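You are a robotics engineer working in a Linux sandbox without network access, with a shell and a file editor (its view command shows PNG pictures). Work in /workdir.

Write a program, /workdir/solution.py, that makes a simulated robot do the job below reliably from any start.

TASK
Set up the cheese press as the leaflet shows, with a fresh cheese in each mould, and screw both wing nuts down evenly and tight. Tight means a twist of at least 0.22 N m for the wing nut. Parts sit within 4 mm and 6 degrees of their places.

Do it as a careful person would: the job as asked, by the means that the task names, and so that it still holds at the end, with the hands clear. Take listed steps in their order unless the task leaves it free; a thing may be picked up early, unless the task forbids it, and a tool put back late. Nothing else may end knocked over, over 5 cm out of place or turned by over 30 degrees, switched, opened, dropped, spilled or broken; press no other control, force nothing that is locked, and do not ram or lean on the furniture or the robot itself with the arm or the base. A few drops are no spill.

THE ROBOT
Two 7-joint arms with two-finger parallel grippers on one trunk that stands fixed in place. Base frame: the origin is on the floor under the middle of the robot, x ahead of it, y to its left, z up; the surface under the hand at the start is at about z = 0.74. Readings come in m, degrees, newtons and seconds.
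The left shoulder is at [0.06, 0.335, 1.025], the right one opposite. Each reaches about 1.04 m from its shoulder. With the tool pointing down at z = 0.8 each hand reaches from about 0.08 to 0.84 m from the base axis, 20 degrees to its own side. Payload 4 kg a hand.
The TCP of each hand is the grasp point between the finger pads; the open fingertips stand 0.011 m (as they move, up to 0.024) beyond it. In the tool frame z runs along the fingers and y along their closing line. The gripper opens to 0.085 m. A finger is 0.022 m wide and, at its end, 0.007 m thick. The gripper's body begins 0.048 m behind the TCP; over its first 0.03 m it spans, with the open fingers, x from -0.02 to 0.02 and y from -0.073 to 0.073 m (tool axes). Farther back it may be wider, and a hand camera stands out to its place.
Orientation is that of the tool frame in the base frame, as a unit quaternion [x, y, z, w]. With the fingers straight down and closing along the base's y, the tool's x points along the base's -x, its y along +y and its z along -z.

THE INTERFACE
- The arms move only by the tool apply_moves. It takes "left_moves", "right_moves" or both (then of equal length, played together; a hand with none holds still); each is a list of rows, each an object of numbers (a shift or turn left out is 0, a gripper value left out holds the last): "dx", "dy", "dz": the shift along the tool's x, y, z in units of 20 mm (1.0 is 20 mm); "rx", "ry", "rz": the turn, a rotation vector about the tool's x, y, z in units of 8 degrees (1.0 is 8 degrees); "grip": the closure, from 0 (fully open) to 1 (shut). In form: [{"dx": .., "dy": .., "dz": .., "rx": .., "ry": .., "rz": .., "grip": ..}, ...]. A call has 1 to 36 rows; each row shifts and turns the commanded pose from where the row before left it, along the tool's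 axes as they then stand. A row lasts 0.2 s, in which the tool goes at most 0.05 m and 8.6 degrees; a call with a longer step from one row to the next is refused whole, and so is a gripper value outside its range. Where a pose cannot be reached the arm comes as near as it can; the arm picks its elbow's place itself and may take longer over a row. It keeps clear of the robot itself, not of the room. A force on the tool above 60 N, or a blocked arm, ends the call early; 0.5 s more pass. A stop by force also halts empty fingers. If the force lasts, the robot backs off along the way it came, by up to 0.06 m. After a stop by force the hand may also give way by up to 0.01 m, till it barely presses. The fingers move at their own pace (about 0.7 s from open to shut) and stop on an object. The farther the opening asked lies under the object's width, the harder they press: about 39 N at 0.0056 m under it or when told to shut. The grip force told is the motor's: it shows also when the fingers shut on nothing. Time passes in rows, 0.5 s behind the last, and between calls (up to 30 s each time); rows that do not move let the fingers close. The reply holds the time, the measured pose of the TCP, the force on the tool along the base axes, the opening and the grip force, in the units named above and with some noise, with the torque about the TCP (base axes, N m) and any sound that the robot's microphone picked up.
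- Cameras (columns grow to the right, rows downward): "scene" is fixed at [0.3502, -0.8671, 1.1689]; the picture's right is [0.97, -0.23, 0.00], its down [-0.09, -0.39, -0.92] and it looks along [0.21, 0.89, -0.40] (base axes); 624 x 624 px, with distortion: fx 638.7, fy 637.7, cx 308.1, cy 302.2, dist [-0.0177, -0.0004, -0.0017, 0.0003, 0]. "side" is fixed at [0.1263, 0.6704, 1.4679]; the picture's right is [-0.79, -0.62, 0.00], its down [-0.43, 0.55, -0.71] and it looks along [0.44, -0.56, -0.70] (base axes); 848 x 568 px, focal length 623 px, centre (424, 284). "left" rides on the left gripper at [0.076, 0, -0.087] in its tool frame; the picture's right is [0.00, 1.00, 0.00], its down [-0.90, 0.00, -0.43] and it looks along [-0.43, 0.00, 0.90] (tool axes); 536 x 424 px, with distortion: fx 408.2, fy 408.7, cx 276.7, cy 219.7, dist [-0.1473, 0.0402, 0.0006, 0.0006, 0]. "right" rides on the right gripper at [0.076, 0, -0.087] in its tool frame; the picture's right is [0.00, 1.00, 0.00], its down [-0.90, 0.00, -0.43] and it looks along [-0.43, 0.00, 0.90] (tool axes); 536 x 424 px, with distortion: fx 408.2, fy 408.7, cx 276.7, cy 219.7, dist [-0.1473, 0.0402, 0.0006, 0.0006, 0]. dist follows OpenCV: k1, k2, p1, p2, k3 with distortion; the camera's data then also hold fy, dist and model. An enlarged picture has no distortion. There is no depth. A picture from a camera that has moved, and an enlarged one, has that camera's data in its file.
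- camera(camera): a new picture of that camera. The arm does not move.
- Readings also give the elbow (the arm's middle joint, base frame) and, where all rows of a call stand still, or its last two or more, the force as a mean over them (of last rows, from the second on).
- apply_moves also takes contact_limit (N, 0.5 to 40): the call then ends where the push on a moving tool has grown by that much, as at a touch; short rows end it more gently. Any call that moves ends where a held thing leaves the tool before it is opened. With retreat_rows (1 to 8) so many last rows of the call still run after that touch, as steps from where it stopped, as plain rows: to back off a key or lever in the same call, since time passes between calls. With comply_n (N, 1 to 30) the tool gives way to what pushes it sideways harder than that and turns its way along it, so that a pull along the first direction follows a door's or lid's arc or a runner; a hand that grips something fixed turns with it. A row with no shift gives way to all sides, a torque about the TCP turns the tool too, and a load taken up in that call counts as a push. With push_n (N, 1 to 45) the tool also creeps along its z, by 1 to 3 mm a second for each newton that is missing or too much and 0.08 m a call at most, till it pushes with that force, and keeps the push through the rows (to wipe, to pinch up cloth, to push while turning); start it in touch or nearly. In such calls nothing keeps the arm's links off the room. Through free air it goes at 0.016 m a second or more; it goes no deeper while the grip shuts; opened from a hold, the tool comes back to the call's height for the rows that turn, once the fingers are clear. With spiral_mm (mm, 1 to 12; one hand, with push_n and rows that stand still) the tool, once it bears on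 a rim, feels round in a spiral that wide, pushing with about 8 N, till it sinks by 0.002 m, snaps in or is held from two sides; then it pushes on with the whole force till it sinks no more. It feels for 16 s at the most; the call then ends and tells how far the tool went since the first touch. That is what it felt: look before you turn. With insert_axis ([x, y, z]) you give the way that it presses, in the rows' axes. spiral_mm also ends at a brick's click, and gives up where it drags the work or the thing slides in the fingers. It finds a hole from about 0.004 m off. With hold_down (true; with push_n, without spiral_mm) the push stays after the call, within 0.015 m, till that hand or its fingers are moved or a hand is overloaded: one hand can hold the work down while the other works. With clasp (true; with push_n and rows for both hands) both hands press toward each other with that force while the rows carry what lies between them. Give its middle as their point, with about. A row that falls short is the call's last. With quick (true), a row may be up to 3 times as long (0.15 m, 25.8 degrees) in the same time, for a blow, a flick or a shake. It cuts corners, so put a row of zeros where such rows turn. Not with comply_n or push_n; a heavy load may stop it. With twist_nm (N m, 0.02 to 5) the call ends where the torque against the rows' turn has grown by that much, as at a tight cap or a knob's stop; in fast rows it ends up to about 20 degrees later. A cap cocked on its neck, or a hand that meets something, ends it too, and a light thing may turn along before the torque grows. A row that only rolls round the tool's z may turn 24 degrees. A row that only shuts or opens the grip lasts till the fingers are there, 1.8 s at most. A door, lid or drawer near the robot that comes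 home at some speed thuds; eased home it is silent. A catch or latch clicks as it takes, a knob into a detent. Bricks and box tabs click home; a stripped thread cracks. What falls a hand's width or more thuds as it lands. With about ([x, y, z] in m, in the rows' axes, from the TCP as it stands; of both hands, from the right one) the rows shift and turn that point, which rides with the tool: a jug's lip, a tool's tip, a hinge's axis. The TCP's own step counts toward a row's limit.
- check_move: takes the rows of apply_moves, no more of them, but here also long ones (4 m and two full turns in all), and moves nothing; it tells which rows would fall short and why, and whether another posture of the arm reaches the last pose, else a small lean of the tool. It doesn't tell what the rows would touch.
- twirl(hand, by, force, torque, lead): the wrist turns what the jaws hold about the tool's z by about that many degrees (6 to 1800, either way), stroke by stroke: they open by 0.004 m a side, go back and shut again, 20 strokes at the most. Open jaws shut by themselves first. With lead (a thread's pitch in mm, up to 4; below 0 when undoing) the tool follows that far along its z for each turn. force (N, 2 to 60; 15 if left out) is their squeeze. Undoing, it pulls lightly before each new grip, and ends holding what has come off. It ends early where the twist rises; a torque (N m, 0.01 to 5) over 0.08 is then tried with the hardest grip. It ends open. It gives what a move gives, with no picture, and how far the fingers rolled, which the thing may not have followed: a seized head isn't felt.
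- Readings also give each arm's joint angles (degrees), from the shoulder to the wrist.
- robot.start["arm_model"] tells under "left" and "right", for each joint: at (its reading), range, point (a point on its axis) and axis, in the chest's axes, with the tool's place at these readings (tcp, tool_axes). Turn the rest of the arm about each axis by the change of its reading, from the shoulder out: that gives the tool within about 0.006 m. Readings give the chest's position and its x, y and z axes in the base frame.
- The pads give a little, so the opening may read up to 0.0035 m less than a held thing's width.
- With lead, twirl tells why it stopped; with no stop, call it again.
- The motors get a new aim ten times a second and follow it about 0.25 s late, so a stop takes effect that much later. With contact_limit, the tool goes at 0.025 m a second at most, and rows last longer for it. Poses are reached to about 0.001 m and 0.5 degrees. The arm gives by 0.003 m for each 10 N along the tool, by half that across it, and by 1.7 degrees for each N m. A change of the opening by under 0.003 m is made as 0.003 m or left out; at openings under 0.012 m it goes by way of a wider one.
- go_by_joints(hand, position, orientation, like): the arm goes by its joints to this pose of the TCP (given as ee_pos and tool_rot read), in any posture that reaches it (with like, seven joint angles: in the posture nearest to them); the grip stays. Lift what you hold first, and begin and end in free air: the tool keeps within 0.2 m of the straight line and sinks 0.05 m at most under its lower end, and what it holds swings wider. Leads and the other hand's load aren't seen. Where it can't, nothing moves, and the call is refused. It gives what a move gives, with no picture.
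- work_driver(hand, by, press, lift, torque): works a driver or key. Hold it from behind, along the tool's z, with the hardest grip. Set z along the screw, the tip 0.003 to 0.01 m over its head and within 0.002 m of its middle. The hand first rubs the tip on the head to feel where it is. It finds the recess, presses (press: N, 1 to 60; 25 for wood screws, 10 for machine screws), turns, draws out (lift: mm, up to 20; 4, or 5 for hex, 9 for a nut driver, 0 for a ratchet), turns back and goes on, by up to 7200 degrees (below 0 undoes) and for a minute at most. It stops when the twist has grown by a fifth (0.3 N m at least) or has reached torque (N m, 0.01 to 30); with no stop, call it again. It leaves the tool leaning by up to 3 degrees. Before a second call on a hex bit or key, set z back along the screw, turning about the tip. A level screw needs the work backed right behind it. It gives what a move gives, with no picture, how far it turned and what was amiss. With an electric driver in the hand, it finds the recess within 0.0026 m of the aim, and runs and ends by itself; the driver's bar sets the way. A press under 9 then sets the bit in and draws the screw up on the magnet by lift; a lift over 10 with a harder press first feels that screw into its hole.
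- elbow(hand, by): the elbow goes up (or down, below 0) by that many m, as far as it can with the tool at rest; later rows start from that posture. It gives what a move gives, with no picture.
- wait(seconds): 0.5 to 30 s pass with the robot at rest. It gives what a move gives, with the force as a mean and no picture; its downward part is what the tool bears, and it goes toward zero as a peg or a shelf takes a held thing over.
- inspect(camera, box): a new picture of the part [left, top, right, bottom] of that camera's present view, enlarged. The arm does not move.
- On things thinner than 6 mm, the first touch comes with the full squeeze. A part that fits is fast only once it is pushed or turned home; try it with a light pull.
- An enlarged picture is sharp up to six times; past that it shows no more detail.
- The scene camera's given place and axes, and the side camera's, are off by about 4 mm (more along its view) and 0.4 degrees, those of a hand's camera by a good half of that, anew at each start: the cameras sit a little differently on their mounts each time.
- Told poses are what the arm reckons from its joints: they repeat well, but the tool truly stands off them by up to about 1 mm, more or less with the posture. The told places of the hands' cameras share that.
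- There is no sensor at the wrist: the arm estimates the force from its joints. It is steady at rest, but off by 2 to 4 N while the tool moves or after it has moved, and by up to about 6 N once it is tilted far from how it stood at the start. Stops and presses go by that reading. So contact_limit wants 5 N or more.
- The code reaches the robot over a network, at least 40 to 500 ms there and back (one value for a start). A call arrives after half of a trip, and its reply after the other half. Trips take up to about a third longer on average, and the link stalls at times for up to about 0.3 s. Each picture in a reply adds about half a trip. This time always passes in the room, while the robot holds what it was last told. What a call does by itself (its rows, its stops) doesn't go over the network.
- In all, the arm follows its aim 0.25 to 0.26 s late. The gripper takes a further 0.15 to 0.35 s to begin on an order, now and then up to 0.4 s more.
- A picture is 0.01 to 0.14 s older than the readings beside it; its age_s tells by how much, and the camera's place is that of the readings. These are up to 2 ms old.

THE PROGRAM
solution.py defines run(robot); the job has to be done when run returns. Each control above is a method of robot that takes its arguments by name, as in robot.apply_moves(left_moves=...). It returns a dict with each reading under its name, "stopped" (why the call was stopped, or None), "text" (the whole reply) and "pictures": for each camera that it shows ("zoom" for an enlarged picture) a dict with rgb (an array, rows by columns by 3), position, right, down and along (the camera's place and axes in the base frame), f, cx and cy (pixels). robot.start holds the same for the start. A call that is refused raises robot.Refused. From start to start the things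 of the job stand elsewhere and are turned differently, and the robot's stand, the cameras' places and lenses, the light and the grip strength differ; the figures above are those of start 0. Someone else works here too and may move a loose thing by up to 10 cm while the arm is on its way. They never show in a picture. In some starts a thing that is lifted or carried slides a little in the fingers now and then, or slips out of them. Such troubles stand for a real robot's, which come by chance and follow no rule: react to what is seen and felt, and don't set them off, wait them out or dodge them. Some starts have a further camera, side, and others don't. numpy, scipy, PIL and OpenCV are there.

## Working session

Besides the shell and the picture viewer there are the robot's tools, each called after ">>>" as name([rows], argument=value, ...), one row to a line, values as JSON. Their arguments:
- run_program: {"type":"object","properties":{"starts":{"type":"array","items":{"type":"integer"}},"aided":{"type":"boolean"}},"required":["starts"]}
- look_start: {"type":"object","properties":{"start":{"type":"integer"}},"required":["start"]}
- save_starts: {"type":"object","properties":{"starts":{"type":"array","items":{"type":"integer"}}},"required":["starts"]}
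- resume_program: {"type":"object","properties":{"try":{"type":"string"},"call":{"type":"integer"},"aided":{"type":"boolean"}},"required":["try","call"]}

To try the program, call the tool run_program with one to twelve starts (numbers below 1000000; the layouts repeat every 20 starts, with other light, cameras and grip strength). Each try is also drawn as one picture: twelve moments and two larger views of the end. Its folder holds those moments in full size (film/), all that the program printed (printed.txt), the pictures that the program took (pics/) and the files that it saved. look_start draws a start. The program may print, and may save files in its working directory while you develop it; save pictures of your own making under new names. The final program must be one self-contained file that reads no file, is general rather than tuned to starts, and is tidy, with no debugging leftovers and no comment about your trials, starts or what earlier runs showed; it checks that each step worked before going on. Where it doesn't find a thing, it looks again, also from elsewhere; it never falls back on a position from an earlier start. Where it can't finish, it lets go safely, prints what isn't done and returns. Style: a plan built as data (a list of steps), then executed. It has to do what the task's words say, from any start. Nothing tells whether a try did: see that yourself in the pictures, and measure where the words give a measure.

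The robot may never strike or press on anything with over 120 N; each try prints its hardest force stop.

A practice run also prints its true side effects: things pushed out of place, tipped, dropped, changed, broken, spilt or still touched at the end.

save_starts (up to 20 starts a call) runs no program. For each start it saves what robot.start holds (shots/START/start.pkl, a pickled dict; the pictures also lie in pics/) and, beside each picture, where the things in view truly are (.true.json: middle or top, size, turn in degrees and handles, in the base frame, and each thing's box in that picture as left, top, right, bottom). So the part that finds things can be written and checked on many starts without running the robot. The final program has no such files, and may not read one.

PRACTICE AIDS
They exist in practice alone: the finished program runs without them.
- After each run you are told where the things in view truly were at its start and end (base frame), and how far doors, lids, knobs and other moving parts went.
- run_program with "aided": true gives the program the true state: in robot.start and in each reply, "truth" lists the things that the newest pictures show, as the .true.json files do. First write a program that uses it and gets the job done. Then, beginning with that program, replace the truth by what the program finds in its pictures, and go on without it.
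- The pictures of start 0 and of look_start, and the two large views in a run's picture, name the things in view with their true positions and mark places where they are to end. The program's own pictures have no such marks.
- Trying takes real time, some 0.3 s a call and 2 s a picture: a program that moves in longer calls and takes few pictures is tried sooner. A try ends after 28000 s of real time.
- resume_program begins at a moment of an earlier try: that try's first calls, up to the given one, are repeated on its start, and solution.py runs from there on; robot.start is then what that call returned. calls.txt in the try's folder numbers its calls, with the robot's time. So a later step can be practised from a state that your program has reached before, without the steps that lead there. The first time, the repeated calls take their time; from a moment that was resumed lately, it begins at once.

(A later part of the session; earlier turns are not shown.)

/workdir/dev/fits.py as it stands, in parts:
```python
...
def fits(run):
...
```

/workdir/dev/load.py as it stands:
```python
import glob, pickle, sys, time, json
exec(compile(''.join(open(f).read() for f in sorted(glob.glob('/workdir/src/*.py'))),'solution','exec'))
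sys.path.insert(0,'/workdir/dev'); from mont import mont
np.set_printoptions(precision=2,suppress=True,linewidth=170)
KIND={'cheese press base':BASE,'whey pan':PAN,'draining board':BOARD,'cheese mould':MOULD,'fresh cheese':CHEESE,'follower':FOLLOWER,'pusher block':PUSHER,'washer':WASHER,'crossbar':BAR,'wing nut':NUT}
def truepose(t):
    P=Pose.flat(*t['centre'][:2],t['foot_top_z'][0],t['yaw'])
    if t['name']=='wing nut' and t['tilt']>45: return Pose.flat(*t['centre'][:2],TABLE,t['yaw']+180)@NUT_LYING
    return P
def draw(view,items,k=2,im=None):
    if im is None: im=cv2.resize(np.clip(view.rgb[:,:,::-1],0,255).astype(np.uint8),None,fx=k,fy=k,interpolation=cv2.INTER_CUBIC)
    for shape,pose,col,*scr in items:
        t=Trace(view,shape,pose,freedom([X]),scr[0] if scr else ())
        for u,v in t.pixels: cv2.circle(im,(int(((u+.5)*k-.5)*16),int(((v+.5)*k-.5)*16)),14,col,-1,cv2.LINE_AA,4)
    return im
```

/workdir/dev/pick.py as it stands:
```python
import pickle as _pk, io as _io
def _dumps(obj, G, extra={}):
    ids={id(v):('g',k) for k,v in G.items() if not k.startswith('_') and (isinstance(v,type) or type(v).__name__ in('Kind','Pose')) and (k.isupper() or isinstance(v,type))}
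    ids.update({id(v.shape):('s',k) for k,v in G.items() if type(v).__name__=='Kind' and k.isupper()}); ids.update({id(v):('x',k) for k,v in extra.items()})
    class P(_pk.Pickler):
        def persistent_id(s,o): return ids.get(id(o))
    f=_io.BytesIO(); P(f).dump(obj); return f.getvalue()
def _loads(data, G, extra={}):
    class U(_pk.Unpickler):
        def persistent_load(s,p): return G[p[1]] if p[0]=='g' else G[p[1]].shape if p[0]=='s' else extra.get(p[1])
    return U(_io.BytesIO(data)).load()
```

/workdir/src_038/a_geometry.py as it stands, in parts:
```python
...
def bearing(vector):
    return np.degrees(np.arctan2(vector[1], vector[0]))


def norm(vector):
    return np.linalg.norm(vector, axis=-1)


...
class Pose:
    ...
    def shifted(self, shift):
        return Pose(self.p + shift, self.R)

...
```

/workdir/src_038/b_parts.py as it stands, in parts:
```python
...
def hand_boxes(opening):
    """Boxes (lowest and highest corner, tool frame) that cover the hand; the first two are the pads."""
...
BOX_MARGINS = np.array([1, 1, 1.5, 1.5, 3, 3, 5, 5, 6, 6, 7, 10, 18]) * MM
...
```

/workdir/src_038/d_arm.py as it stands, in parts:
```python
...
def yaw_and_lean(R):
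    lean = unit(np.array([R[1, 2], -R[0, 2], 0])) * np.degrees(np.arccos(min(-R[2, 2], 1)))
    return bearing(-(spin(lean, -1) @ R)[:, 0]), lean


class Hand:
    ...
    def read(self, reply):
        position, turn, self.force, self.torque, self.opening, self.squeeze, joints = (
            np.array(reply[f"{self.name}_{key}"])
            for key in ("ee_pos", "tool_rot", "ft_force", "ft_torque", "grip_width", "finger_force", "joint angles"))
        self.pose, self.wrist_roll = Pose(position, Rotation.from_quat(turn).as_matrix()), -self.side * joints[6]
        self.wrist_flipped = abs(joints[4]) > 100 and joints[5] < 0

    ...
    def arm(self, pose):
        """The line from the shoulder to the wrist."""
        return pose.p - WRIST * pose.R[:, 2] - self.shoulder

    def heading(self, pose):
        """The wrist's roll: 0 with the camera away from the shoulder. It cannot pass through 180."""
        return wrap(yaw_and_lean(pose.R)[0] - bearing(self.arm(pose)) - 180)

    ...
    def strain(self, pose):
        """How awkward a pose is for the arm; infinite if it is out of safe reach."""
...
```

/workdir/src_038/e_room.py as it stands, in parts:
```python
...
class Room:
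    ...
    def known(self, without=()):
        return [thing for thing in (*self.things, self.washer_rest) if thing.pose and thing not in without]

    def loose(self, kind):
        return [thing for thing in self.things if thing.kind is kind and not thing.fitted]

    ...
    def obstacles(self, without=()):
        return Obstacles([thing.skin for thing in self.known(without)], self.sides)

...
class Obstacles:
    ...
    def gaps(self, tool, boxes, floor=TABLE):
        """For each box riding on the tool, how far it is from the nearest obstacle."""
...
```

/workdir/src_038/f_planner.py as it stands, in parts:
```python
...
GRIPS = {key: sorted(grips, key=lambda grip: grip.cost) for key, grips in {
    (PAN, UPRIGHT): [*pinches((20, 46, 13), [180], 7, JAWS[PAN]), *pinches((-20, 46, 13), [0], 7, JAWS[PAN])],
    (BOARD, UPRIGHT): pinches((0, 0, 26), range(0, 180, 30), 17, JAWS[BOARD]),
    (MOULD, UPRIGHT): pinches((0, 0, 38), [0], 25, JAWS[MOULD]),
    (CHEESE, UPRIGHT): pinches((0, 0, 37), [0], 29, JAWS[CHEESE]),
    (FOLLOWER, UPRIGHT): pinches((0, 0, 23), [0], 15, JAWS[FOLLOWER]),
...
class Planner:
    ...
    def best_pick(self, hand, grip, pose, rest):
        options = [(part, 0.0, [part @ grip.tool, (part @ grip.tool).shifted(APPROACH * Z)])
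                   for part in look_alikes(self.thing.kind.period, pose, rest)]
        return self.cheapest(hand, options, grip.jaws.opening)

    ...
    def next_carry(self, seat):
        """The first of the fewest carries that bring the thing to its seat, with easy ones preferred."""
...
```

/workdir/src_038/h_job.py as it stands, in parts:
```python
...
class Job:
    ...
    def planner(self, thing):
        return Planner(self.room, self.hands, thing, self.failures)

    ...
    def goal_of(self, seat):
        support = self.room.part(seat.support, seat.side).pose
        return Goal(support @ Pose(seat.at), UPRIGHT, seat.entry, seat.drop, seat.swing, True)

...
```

```bash
cd /workdir; cat > dev/p3.py <<'E'
exec(open('/workdir/dev/fits.py').read())
job,seat=_loads(open(sys.argv[1],'rb').read(),globals())
room=job.room; thing=[t for t in room.loose(seat.kind) if t.pose][0]; print(thing.pose.p,thing.pose.tilt,bearing(thing.pose.R[:,2]),thing.rest.tilt,thing.awry,[k for k,v in globals().items() if v is thing.rest],room.sides)
print('near',[(t.kind.name,(t.pose.p*1000).round(0).tolist()) for t in room.known([thing]) if norm(t.pose.p-thing.pose.p)<.16])
pl=job.planner(thing)
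for g in GRIPS[thing.kind,thing.rest][:40]:
    h=job.hands[1]; t=thing.pose@g.tool
    print('w %.0f'%(g.jaws.width*1000),'lean',yaw_and_lean(t.R)[1].round(0),'reach %.3f %.3f'%(norm(h.arm(t)),norm(h.arm(t.shifted(.035*Z)))),'arm',h.arm(t).round(2),'head %.0f'%h.heading(t),'strain %.1f'%h.strain(t),'gap',((pl.obstacles.gaps(t,hand_boxes(g.jaws.opening))-BOX_MARGINS).min()*1000).round(1),'pick %.1f'%pl.best_pick(h,g,thing.pose,thing.rest)[0])
t=time.time(); c=pl.next_carry(job.goal_of(seat)); print(c and (c.cost,c.goal.pose.p,c.goal.pose.tilt),time.time()-t)
E
python dev/p3.py runs/038_start45/choose_345.pkl
```

```text
[ 0.32 -0.41  0.75] 89.3809704991114 169.1634768939694 90.0 True ['NUT_LYING'] (np.float64(-0.605828460510663), np.float64(0.42743171545055364))
near [('washer rest', [400.0, -283.0, 740.0])]
w 48 lean [  2. -51.   0.] reach 0.106 0.088 arm [-0.   -0.08 -0.07] head 74 strain inf gap -7.7 pick inf
w 48 lean [  5. -42.   0.] reach 0.111 0.107 arm [ 0.04 -0.1  -0.03] head 53 strain inf gap -7.3 pick inf
w 48 lean [  8. -32.   0.] reach 0.144 0.148 arm [ 0.08 -0.12 -0.  ] head 40 strain inf gap -7.0 pick inf
w 48 lean [ 11. -22.   0.] reach 0.188 0.195 arm [ 0.13 -0.13  0.02] head 32 strain inf gap -6.7 pick inf
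w 48 lean [  2. -51.   0.] reach 0.106 0.088 arm [-0.   -0.08 -0.07] head -106 strain inf gap -9.2 pick inf
w 48 lean [ 13. -12.   0.] reach 0.237 0.244 arm [ 0.18 -0.15  0.03] head 26 strain inf gap -6.6 pick inf
w 48 lean [  5. -42.   0.] reach 0.111 0.107 arm [ 0.04 -0.1  -0.03] head -127 strain inf gap -7.3 pick inf
w 48 lean [15. -2.  0.] reach 0.282 0.288 arm [ 0.23 -0.16  0.04] head 23 strain inf gap -6.7 pick inf
w 48 lean [  8. -32.   0.] reach 0.144 0.148 arm [ 0.08 -0.12 -0.  ] head -140 strain inf gap -7.0 pick inf
w 48 lean [17.  8.  0.] reach 0.333 0.338 arm [ 0.29 -0.17  0.03] head 21 strain 0.3 gap -6.7 pick inf
w 48 lean [ 11. -22.   0.] reach 0.188 0.195 arm [ 0.13 -0.13  0.02] head -148 strain inf gap -6.7 pick inf
w 48 lean [ 13. -12.   0.] reach 0.237 0.244 arm [ 0.18 -0.15  0.03] head -154 strain inf gap -6.6 pick inf
w 48 lean [19. 18.  0.] reach 0.382 0.385 arm [ 0.34 -0.17  0.02] head 19 strain 0.0 gap -6.8 pick inf
w 48 lean [20. 28.  0.] reach 0.429 0.430 arm [ 0.39 -0.18 -0.  ] head 18 strain 0.0 gap -7.1 pick inf
w 48 lean [15. -2.  0.] reach 0.282 0.288 arm [ 0.23 -0.16  0.04] head -157 strain inf gap -6.7 pick inf
w 48 lean [17.  8.  0.] reach 0.333 0.338 arm [ 0.29 -0.17  0.03] head -159 strain inf gap -6.7 pick inf
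w 16 lean [15. -2.  0.] reach 0.291 0.298 arm [ 0.24 -0.16  0.04] head -67 strain inf gap -0.4 pick inf
w 16 lean [15. -2.  0.] reach 0.291 0.298 arm [ 0.24 -0.16  0.04] head 113 strain inf gap -0.4 pick inf
w 48 lean [19. 18.  0.] reach 0.382 0.385 arm [ 0.34 -0.17  0.02] head -161 strain inf gap -6.8 pick inf
w 48 lean [20. 28.  0.] reach 0.429 0.430 arm [ 0.39 -0.18 -0.  ] head -162 strain inf gap -7.1 pick inf
w 16 lean [ 6. -0.  0.] reach 0.277 0.285 arm [ 0.25 -0.1   0.05] head -78 strain inf gap 3.1 pick inf
w 16 lean [25. -4.  0.] reach 0.314 0.318 arm [ 0.23 -0.21  0.02] head 122 strain 0.9 gap -28.4 pick inf
w 16 lean [25. -4.  0.] reach 0.314 0.318 arm [ 0.23 -0.21  0.02] head -58 strain 0.5 gap -28.4 pick inf
w 16 lean [ 6. -0.  0.] reach 0.277 0.285 arm [ 0.25 -0.1   0.05] head 102 strain inf gap 3.1 pick inf
w 16 lean [-4.  1.  0.] reach 0.271 0.280 arm [ 0.26 -0.05  0.05] head -90 strain inf gap 5.0 pick inf
w 16 lean [35. -6.  0.] reach 0.342 0.343 arm [ 0.22 -0.26 -0.01] head 129 strain 0.7 gap -79.4 pick inf
w 16 lean [35. -6.  0.] reach 0.342 0.343 arm [ 0.22 -0.26 -0.01] head -51 strain 0.2 gap -79.4 pick inf
w 16 lean [-14.   3.   0.] reach 0.276 0.284 arm [0.27 0.01 0.05] head -102 strain inf gap 4.8 pick inf
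w 16 lean [-4.  1.  0.] reach 0.271 0.280 arm [ 0.26 -0.05  0.05] head 90 strain inf gap 5.0 pick inf
w 16 lean [45. -8.  0.] reach 0.374 0.372 arm [ 0.21 -0.31 -0.04] head 134 strain 0.6 gap -123.3 pick inf
w 16 lean [45. -8.  0.] reach 0.374 0.372 arm [ 0.21 -0.31 -0.04] head -46 strain 0.0 gap -123.3 pick inf
w 16 lean [-14.   3.   0.] reach 0.276 0.284 arm [0.27 0.01 0.05] head 78 strain inf gap 4.8 pick inf
None 19.93129801750183
```

```bash
cd /workdir; sed -n '/DONE 13/,/DONE 14/p' runs/038_start73/log.txt | cut -c1-190 | head -44; echo; sed -n '/DONE 13/,/DONE 14/p' runs/038_start60/log.txt | grep -v check_hold | cut -c1-190 | head -60
```

```text
248 499s DONE 13 fit the left washer cpu 68
248 499s  pick wing nut right cost 11.4 (699 -265 764) yaw -123 lean 30 -> (433 -45 766) yaw -120 lean 32 table
251 508s    #71 locate wing nut q 0.78 seen 0.52 doubt 0.91 dist 185 moved (-0.1 0.7 0.0) (-0.9 -1.4 0.1) err(0.8 -0.1 0.0) dyaw -0.4 tilt 90.0/90
251 508s    #71 locate wing nut q 0.43 seen 0.54 doubt 0.25 dist 181 moved (-0.1 0.7 0.0) (-0.0 0.0 0.1) err(0.8 0.0 -1.7) dyaw -0.4 tilt 119.5/90
252 512s    feel off (-0.5 -1.0 -0.6) rot (-0.1 0.1 -0.1) F [0.9 1.2 2.4]
255 517s TROUBLE Missing the wing nut is not where it was
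261 526s  stray 3 wing nut truly (678 -210 749) tilt 90 | 0.67 e2 t90 | 0.57 e3 t119 | 0.32 e113 t90 cpu 12
265 548s  stray 2 wing nut truly (678 -210 749) tilt 90 | 0.56 e2 t92a | 0.40 e3 t119 | 0.23 e18 t0 cpu 4
265 548s    #76 examine wing nut q 0.71 seen 1.19 doubt 0.33 dist 173 moved (0.0 0.0 0.1) (0.4 -0.0 0.0) err(1.0 -0.2 -1.4) dyaw -0.6 tilt 92.8/90
265 548s    #76 examine wing nut q 0.71 seen 1.19 doubt 0.33 dist 173 moved (-0.0 0.0 0.0) (0.1 -0.1 0.0) err(1.0 -0.2 -1.4) dyaw -0.6 tilt 92.9/90
265 548s  pick wing nut right cost 22.5 (682 -209 766) yaw 156 lean 6 -> (451 -49 767) yaw -150 lean 10 table
267 558s    #77 examine wing nut q 0.74 seen 0.55 doubt 1.22 dist 178 moved (-0.1 -0.1 0.1) (1.2 0.7 -0.4) err(0.8 -0.3 -1.4) dyaw -1.0 tilt 93.7/90
267 558s    #77 examine wing nut q 0.74 seen 0.55 doubt 1.16 dist 178 moved (-0.0 0.0 -0.0) (0.1 0.1 -0.0) err(0.8 -0.3 -1.5) dyaw -1.1 tilt 93.8/90
268 562s    feel off (-0.2 -0.0 -0.4) rot (0.0 -0.1 -0.1) F [-0.9 -1.1  1.4]
271 566s    held 0.0164 27.9
273 570s    #78 check_hold wing nut q 0.78 seen 0.39 doubt 0.61 dist 129 moved (-1.5 -1.2 -0.2) (0.7 -1.2 2.7) err(1.0 -0.6 -1.5) dyaw -0.3 tilt 89.9/88
273 570s    #78 check_hold wing nut q 0.78 seen 0.39 doubt 0.95 dist 129 moved (-1.7 -1.3 -0.7) (0.6 -0.9 2.6) err(0.8 -0.7 -1.9) dyaw -0.4 tilt 89.9/88
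273 570s    #78 check_hold wing nut q 0.76 seen 0.40 doubt 0.93 dist 131 moved (-1.9 -1.4 1.8) (0.5 -0.8 2.5) err(0.7 -0.8 -2.2) dyaw -0.5 tilt 89.9/88
274 574s    feel off (0.4 0.7 0.2) rot (0.1 -0.1 -0.2) F [-0.6 -0.8  2.7]
276 577s  pick wing nut left cost 11.9 (458 -54 762) yaw 120 lean 0 -> (430 3 766) yaw 90 lean 62 table
279 586s    #79 locate wing nut q 0.73 seen 0.66 doubt 0.32 dist 182 moved (-1.2 -1.0 0.0) (7.7 -13.4 -0.5) err(0.4 -0.7 -0.0) dyaw -0.7 tilt 90.1/90
279 586s    #79 locate wing nut q 0.57 seen 0.48 doubt 0.24 dist 178 moved (-3.3 -1.7 0.0) (0.0 -0.0 10.4) err(-0.2 -0.3 -1.7) dyaw 10.2 tilt 119.5/90
280 591s    feel off (-0.4 -0.1 -0.4) rot (-0.0 0.2 0.0) F [-1.8  0.8  2.2]
283 595s    held 0.0468 27.5
285 599s    #80 check_hold wing nut q 0.68 seen 0.60 doubt 0.63 dist 136 moved (-0.1 -0.6 -0.1) (-0.3 -5.1 12.6) err(-0.8 -0.8 -0.0) dyaw -2.4 tilt 27.9/28
285 599s    #80 check_hold wing nut q 0.80 seen 0.62 doubt 0.69 dist 136 moved (0.1 -0.9 -0.9) (-0.8 -7.6 14.7) err(-0.9 -1.1 -0.9) dyaw -0.3 tilt 27.4/28
285 599s    #80 check_hold wing nut q 0.80 seen 0.58 doubt 0.73 dist 138 moved (0.1 1.4 -0.1) (-0.7 -7.0 14.3) err(-0.9 -1.3 -1.5) dyaw -0.6 tilt 27.5/28
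286 602s    stop stopped in row 5 (left hand): the arm was blocked (upper arm on something outside) F [-2.7, -0.4, -1.0] Tz 0.41
286 602s    feel off (0.6 2.2 58.6) rot (0.4 -3.2 4.4) F [-2.7 -0.4 -1. ]
287 604s    stop stopped in row 9 (left hand): the arm was blocked (upper arm on something outside) F [-2.7, -1.6, 2.0] Tz 0.3
287 604s    feel off (5.4 2.2 41.2) rot (1.0 -1.7 0.0) F [-2.7 -1.6  2. ]
287 604s TROUBLE Trouble the wing nut met something on its way down to the table
290 609s    #81 check_hold wing nut q 0.84 seen 0.64 doubt 0.52 dist 137 moved (0.0 0.0 0.2) (-0.4 0.1 -0.1) err(-0.6 -1.3 -0.4) dyaw -0.2 tilt 27.7/29
290 609s    #81 check_hold wing nut q 0.84 seen 0.60 doubt 0.70 dist 137 moved (0.0 0.0 0.3) (-0.6 -0.0 -0.0) err(-0.6 -1.3 -0.2) dyaw -0.1 tilt 27.5/29
290 609s    #81 check_hold wing nut q 0.84 seen 0.58 doubt 0.70 dist 138 moved (-0.3 1.4 0.4) (2.3 -6.3 14.3) err(-0.6 -1.4 -0.6) dyaw -0.5 tilt 27.6/29
291 613s    feel off (-0.5 0.3 0.4) rot (-0.1 0.1 -0.1) F [-3.6 -2.7  0. ]
293 616s  pick wing nut right cost 0.3 (454 50 766) yaw -60 lean 0 -> (611 -67 921) yaw -91 lean 0 fine
296 626s    #82 locate wing nut q 0.77 seen 0.69 doubt 0.14 dist 183 moved (-0.7 3.5 0.0) (0.0 0.0 9.5) err(0.7 0.9 0.5) dyaw 0.4 tilt 0.0/0
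296 626s    replan 0.0636 0.2
296 626s  pick wing nut right cost 0.3 (454 54 766) yaw -51 lean 0 -> (611 -67 921) yaw -91 lean 0 fine
298 629s    #83 locate wing nut q 0.78 seen 0.69 doubt 0.14 dist 183 moved (-0.2 -0.1 0.0) (0.0 0.0 -0.0) err(0.5 0.8 0.5) dyaw 0.3 tilt 0.0/0
299 633s    feel off (-1.0 0.1 0.9) rot (0.3 0.3 0.2) F [-0.1 -1.7  2.3]
302 638s    held 0.0476 27.1
304 641s    #84 check_hold wing nut q 0.77 seen 0.61 doubt 0.52 dist 137 moved (-0.1 -0.3 -0.1) (-0.5 0.4 -0.3) err(0.5 0.2 -0.1) dyaw 0.1 tilt 0.8/1

269 560s DONE 13 fit the left washer cpu 95
269 560s  pick wing nut right cost 11.4 (537 -393 762) yaw 75 lean 50 -> (430 -37 764) yaw -90 lean 40 table
271 568s    #77 locate wing nut q 0.65 seen 0.66 doubt 0.56 dist 188 moved (2.1 1.2 0.0) (-1.8 -6.6 1.6) err(-0.5 1.4 -0.0) dyaw 1.2 tilt 90.1/90
271 568s    #77 locate wing nut q 0.56 seen 0.56 doubt 0.22 dist 184 moved (1.8 0.9 0.0) (0.0 -0.0 0.6) err(-0.5 1.0 -1.7) dyaw 0.2 tilt 119.5/90
271 568s    replan 0.064 0.1
271 568s  pick wing nut right cost 11.8 (718 -355 762) yaw 154 lean 0 -> (430 -3 766) yaw -90 lean 62 table
273 573s    #78 locate wing nut q 0.65 seen 0.67 doubt 0.51 dist 181 moved (1.5 0.6 0.0) (-0.8 0.4 1.1) err(-0.3 1.0 -0.0) dyaw -0.2 tilt 90.0/90
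273 573s    #78 locate wing nut q 0.56 seen 0.45 doubt 0.24 dist 176 moved (0.0 1.1 0.0) (0.0 0.0 0.9) err(-1.9 1.5 -1.7) dyaw -0.4 tilt 119.5/90
274 577s    feel off (0.3 -0.4 -0.8) rot (-0.1 0.0 0.0) F [2.2 0.2 1.4]
277 582s TROUBLE Missing the wing nut is not where it was
283 590s  stray 3 wing nut truly (686 -281 748) tilt 120 | 0.70 e3 t119 | 0.49 e3 t90 | 0.33 e7 t0 cpu 9
287 610s  stray 2 wing nut truly (686 -281 748) tilt 120 | 0.61 e1 t119a | 0.41 e1 t90 | 0.25 e60 t119 cpu 6
287 610s    #83 examine wing nut q 0.78 seen 1.15 doubt 0.27 dist 166 moved (0.0 0.0 -0.0) (-0.0 0.0 -0.0) err(-0.7 0.1 0.7) dyaw 0.5 tilt 119.2/120
287 610s    #83 examine wing nut q 0.78 seen 1.15 doubt 0.27 dist 166 moved (-0.0 -0.0 -0.0) (0.0 0.0 0.0) err(-0.7 0.1 0.7) dyaw 0.5 tilt 119.2/120
287 610s  pick wing nut right cost 21.1 (686 -283 765) yaw 121 lean 20 -> (425 -53 765) yaw -150 lean 9 table
289 622s    #84 examine wing nut q 0.72 seen 0.66 doubt 1.11 dist 166 moved (0.6 -0.5 0.6) (6.0 2.5 -0.8) err(-0.6 0.2 0.2) dyaw 0.2 tilt 125.6/120
289 622s    #84 examine wing nut q 0.73 seen 0.61 doubt 1.12 dist 165 moved (0.0 0.1 0.1) (1.3 0.8 -0.0) err(-0.7 0.4 0.1) dyaw 0.2 tilt 127.2/120
290 628s    feel off (0.6 0.2 0.3) rot (-0.0 -0.1 -0.0) F [3.  1.1 2.2]
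293 632s    held 0.048 30.3
296 643s    feel off (0.0 -0.4 -0.6) rot (0.2 0.1 0.2) F [ 2.1 -1.4  2.1]
298 646s  pick wing nut right cost 11.8 (435 -47 762) yaw -150 lean 0 -> (430 -3 766) yaw -90 lean 62 table
300 648s    #86 locate wing nut q 0.74 seen 0.66 doubt 0.31 dist 180 moved (1.1 -1.8 0.0) (12.1 7.0 0.0) err(-0.4 0.1 0.0) dyaw 0.2 tilt 90.0/90
300 648s    #86 locate wing nut q 0.56 seen 0.51 doubt 0.24 dist 176 moved (0.1 -4.1 0.0) (0.0 0.0 4.8) err(-2.0 -1.5 -1.7) dyaw 5.0 tilt 119.5/90
301 653s    feel off (-0.2 -0.2 0.3) rot (-0.2 -0.2 -0.1) F [3.2 1.1 2.8]
304 658s TROUBLE Missing the wing nut is not where it was
310 668s  stray 3 wing nut truly (397 -86 749) tilt 90 | 0.60 e3 t90 | 0.52 e3 t119 | 0.32 e32 t90 cpu 12
314 691s  stray 2 wing nut truly (397 -86 749) tilt 90 | 0.57 e2 t90a | 0.38 e3 t119 | 0.26 e17 t0 cpu 4
314 691s    #91 examine wing nut q 0.71 seen 1.11 doubt 0.29 dist 169 moved (-0.0 -0.1 -0.2) (-0.3 0.4 -0.2) err(-0.7 -0.1 1.2) dyaw 0.0 tilt 89.7/90
314 691s    #91 examine wing nut q 0.72 seen 1.08 doubt 0.30 dist 169 moved (0.1 -0.0 0.1) (-0.1 -0.0 0.0) err(-0.7 -0.2 1.4) dyaw 0.1 tilt 89.6/90
314 691s  pick wing nut right cost 22.3 (398 -82 769) yaw -47 lean 7 -> (454 -4 767) yaw -150 lean 10 table
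316 702s    #92 examine wing nut q 0.73 seen 0.55 doubt 1.18 dist 174 moved (1.1 -1.1 -3.3) (1.8 -3.5 0.9) err(0.6 -1.4 -2.7) dyaw 1.0 tilt 93.4/90
316 702s    #92 examine wing nut q 0.72 seen 0.61 doubt 1.09 dist 178 moved (0.1 -0.1 -0.2) (0.1 -1.1 0.4) err(0.8 -1.5 -3.1) dyaw 1.4 tilt 94.2/90
317 707s    stop stopped in row 20 (right hand): CONTACT F [1.9, 0.0, 3.2] Tz 0.01
317 707s    feel off (-0.6 -0.2 1.3) rot (0.1 -0.1 -0.0) F [1.9 0.  3.2]
320 711s    held 0.0164 30.6
323 721s    feel off (-0.1 -0.0 -0.6) rot (-0.1 0.1 0.2) F [-0.2 -0.8  1.5]
325 723s  pick wing nut right cost 11.9 (452 5 762) yaw -60 lean 0 -> (405 -3 766) yaw -90 lean 62 table
327 728s    #94 locate wing nut q 0.74 seen 0.67 doubt 0.32 dist 181 moved (-0.8 -0.7 0.0) (8.0 -13.8 0.3) err(-1.3 0.6 -0.0) dyaw 0.6 tilt 90.0/90
327 728s    #94 locate wing nut q 0.57 seen 0.48 doubt 0.26 dist 177 moved (-2.0 -2.2 0.0) (0.0 0.0 -9.2) err(-0.9 -0.2 -1.7) dyaw -9.0 tilt 119.5/90
328 733s    feel off (-0.2 -0.1 0.0) rot (-0.1 -0.1 -0.1) F [1.4 0.3 2.4]
331 737s    held 0.0472 30.2
334 747s    feel off (0.2 0.7 -0.2) rot (-0.1 0.1 -0.2) F [0.9 2.5 1.9]
336 749s  pick wing nut right cost 0.1 (405 1 766) yaw -90 lean 0 -> (610 -86 921) yaw -89 lean 0 fine
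338 753s    #96 locate wing nut q 0.75 seen 0.65 doubt 0.15 dist 181 moved (0.1 -4.3 0.0) (0.0 0.0 -2.9) err(-0.7 -0.6 0.5) dyaw -0.1 tilt 0.0/0
339 758s    feel off (-0.1 0.2 -0.5) rot (0.1 0.2 0.2) F [2.2 0.8 2.9]
342 762s    held 0.0476 30.6
344 766s    #97 locate washer q 0.78 seen 0.80 doubt 0.14 dist 143 moved (0.9 0.0 0.0) (0.0 0.0 0.0) err(-1.1 -0.1 -0.0) tilt 0.0/0
344 766s    #97 locate rod q 0.64 seen 1.44 doubt 0.25 dist 130 moved (0.2 -0.3 0.0) (0.0 0.0 0.0) err(-0.4 -0.1 -0.0)
346 770s    feel off (0.3 -0.0 0.1) rot (-0.0 0.3 -0.0) F [2.7 1.1 2.9]
352 780s DONE 14 fit the right wing nut cpu 140
```

```bash
cd /workdir; ls; wc -l src/*; diff -r src src_038 && echo same
```

```text
dev
pics
runs
shots
solution.py
src
src_030
src_034
src_035
src_038
start0
   250 src/a_geometry.py
   191 src/b_parts.py
   303 src/c_vision.py
   281 src/d_arm.py
   250 src/e_room.py
   201 src/f_planner.py
   236 src/g_pilot.py
   349 src/h_job.py
  2061 total
# Notes (cheese press)
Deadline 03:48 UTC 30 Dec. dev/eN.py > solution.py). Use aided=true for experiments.
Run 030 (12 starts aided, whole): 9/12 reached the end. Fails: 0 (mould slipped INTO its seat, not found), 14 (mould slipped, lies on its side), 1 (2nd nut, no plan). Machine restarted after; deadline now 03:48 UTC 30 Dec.
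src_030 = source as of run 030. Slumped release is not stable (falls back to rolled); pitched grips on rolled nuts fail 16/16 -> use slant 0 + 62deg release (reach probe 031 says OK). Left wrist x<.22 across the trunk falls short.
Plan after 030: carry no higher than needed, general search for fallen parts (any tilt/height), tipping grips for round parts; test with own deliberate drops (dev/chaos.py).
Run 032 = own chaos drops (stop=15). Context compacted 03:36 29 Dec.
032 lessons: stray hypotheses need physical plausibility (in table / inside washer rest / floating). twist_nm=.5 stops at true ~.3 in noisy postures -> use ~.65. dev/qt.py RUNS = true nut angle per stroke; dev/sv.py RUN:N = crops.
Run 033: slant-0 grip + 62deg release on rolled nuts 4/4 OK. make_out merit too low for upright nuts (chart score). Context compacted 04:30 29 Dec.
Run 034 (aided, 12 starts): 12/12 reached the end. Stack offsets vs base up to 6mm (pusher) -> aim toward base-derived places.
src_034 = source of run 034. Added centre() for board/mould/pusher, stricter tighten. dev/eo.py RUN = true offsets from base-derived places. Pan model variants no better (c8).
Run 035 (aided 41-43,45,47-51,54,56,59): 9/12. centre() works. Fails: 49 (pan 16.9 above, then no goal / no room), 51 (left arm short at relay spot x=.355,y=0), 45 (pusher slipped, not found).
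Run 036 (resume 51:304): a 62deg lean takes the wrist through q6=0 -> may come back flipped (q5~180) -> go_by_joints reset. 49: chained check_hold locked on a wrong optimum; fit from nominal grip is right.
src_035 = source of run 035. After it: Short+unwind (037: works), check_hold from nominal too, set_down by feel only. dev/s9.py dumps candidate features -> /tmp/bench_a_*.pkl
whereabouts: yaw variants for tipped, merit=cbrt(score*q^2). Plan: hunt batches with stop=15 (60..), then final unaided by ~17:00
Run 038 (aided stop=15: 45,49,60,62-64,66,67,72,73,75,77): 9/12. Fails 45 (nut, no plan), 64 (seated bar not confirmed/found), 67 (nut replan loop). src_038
same
```

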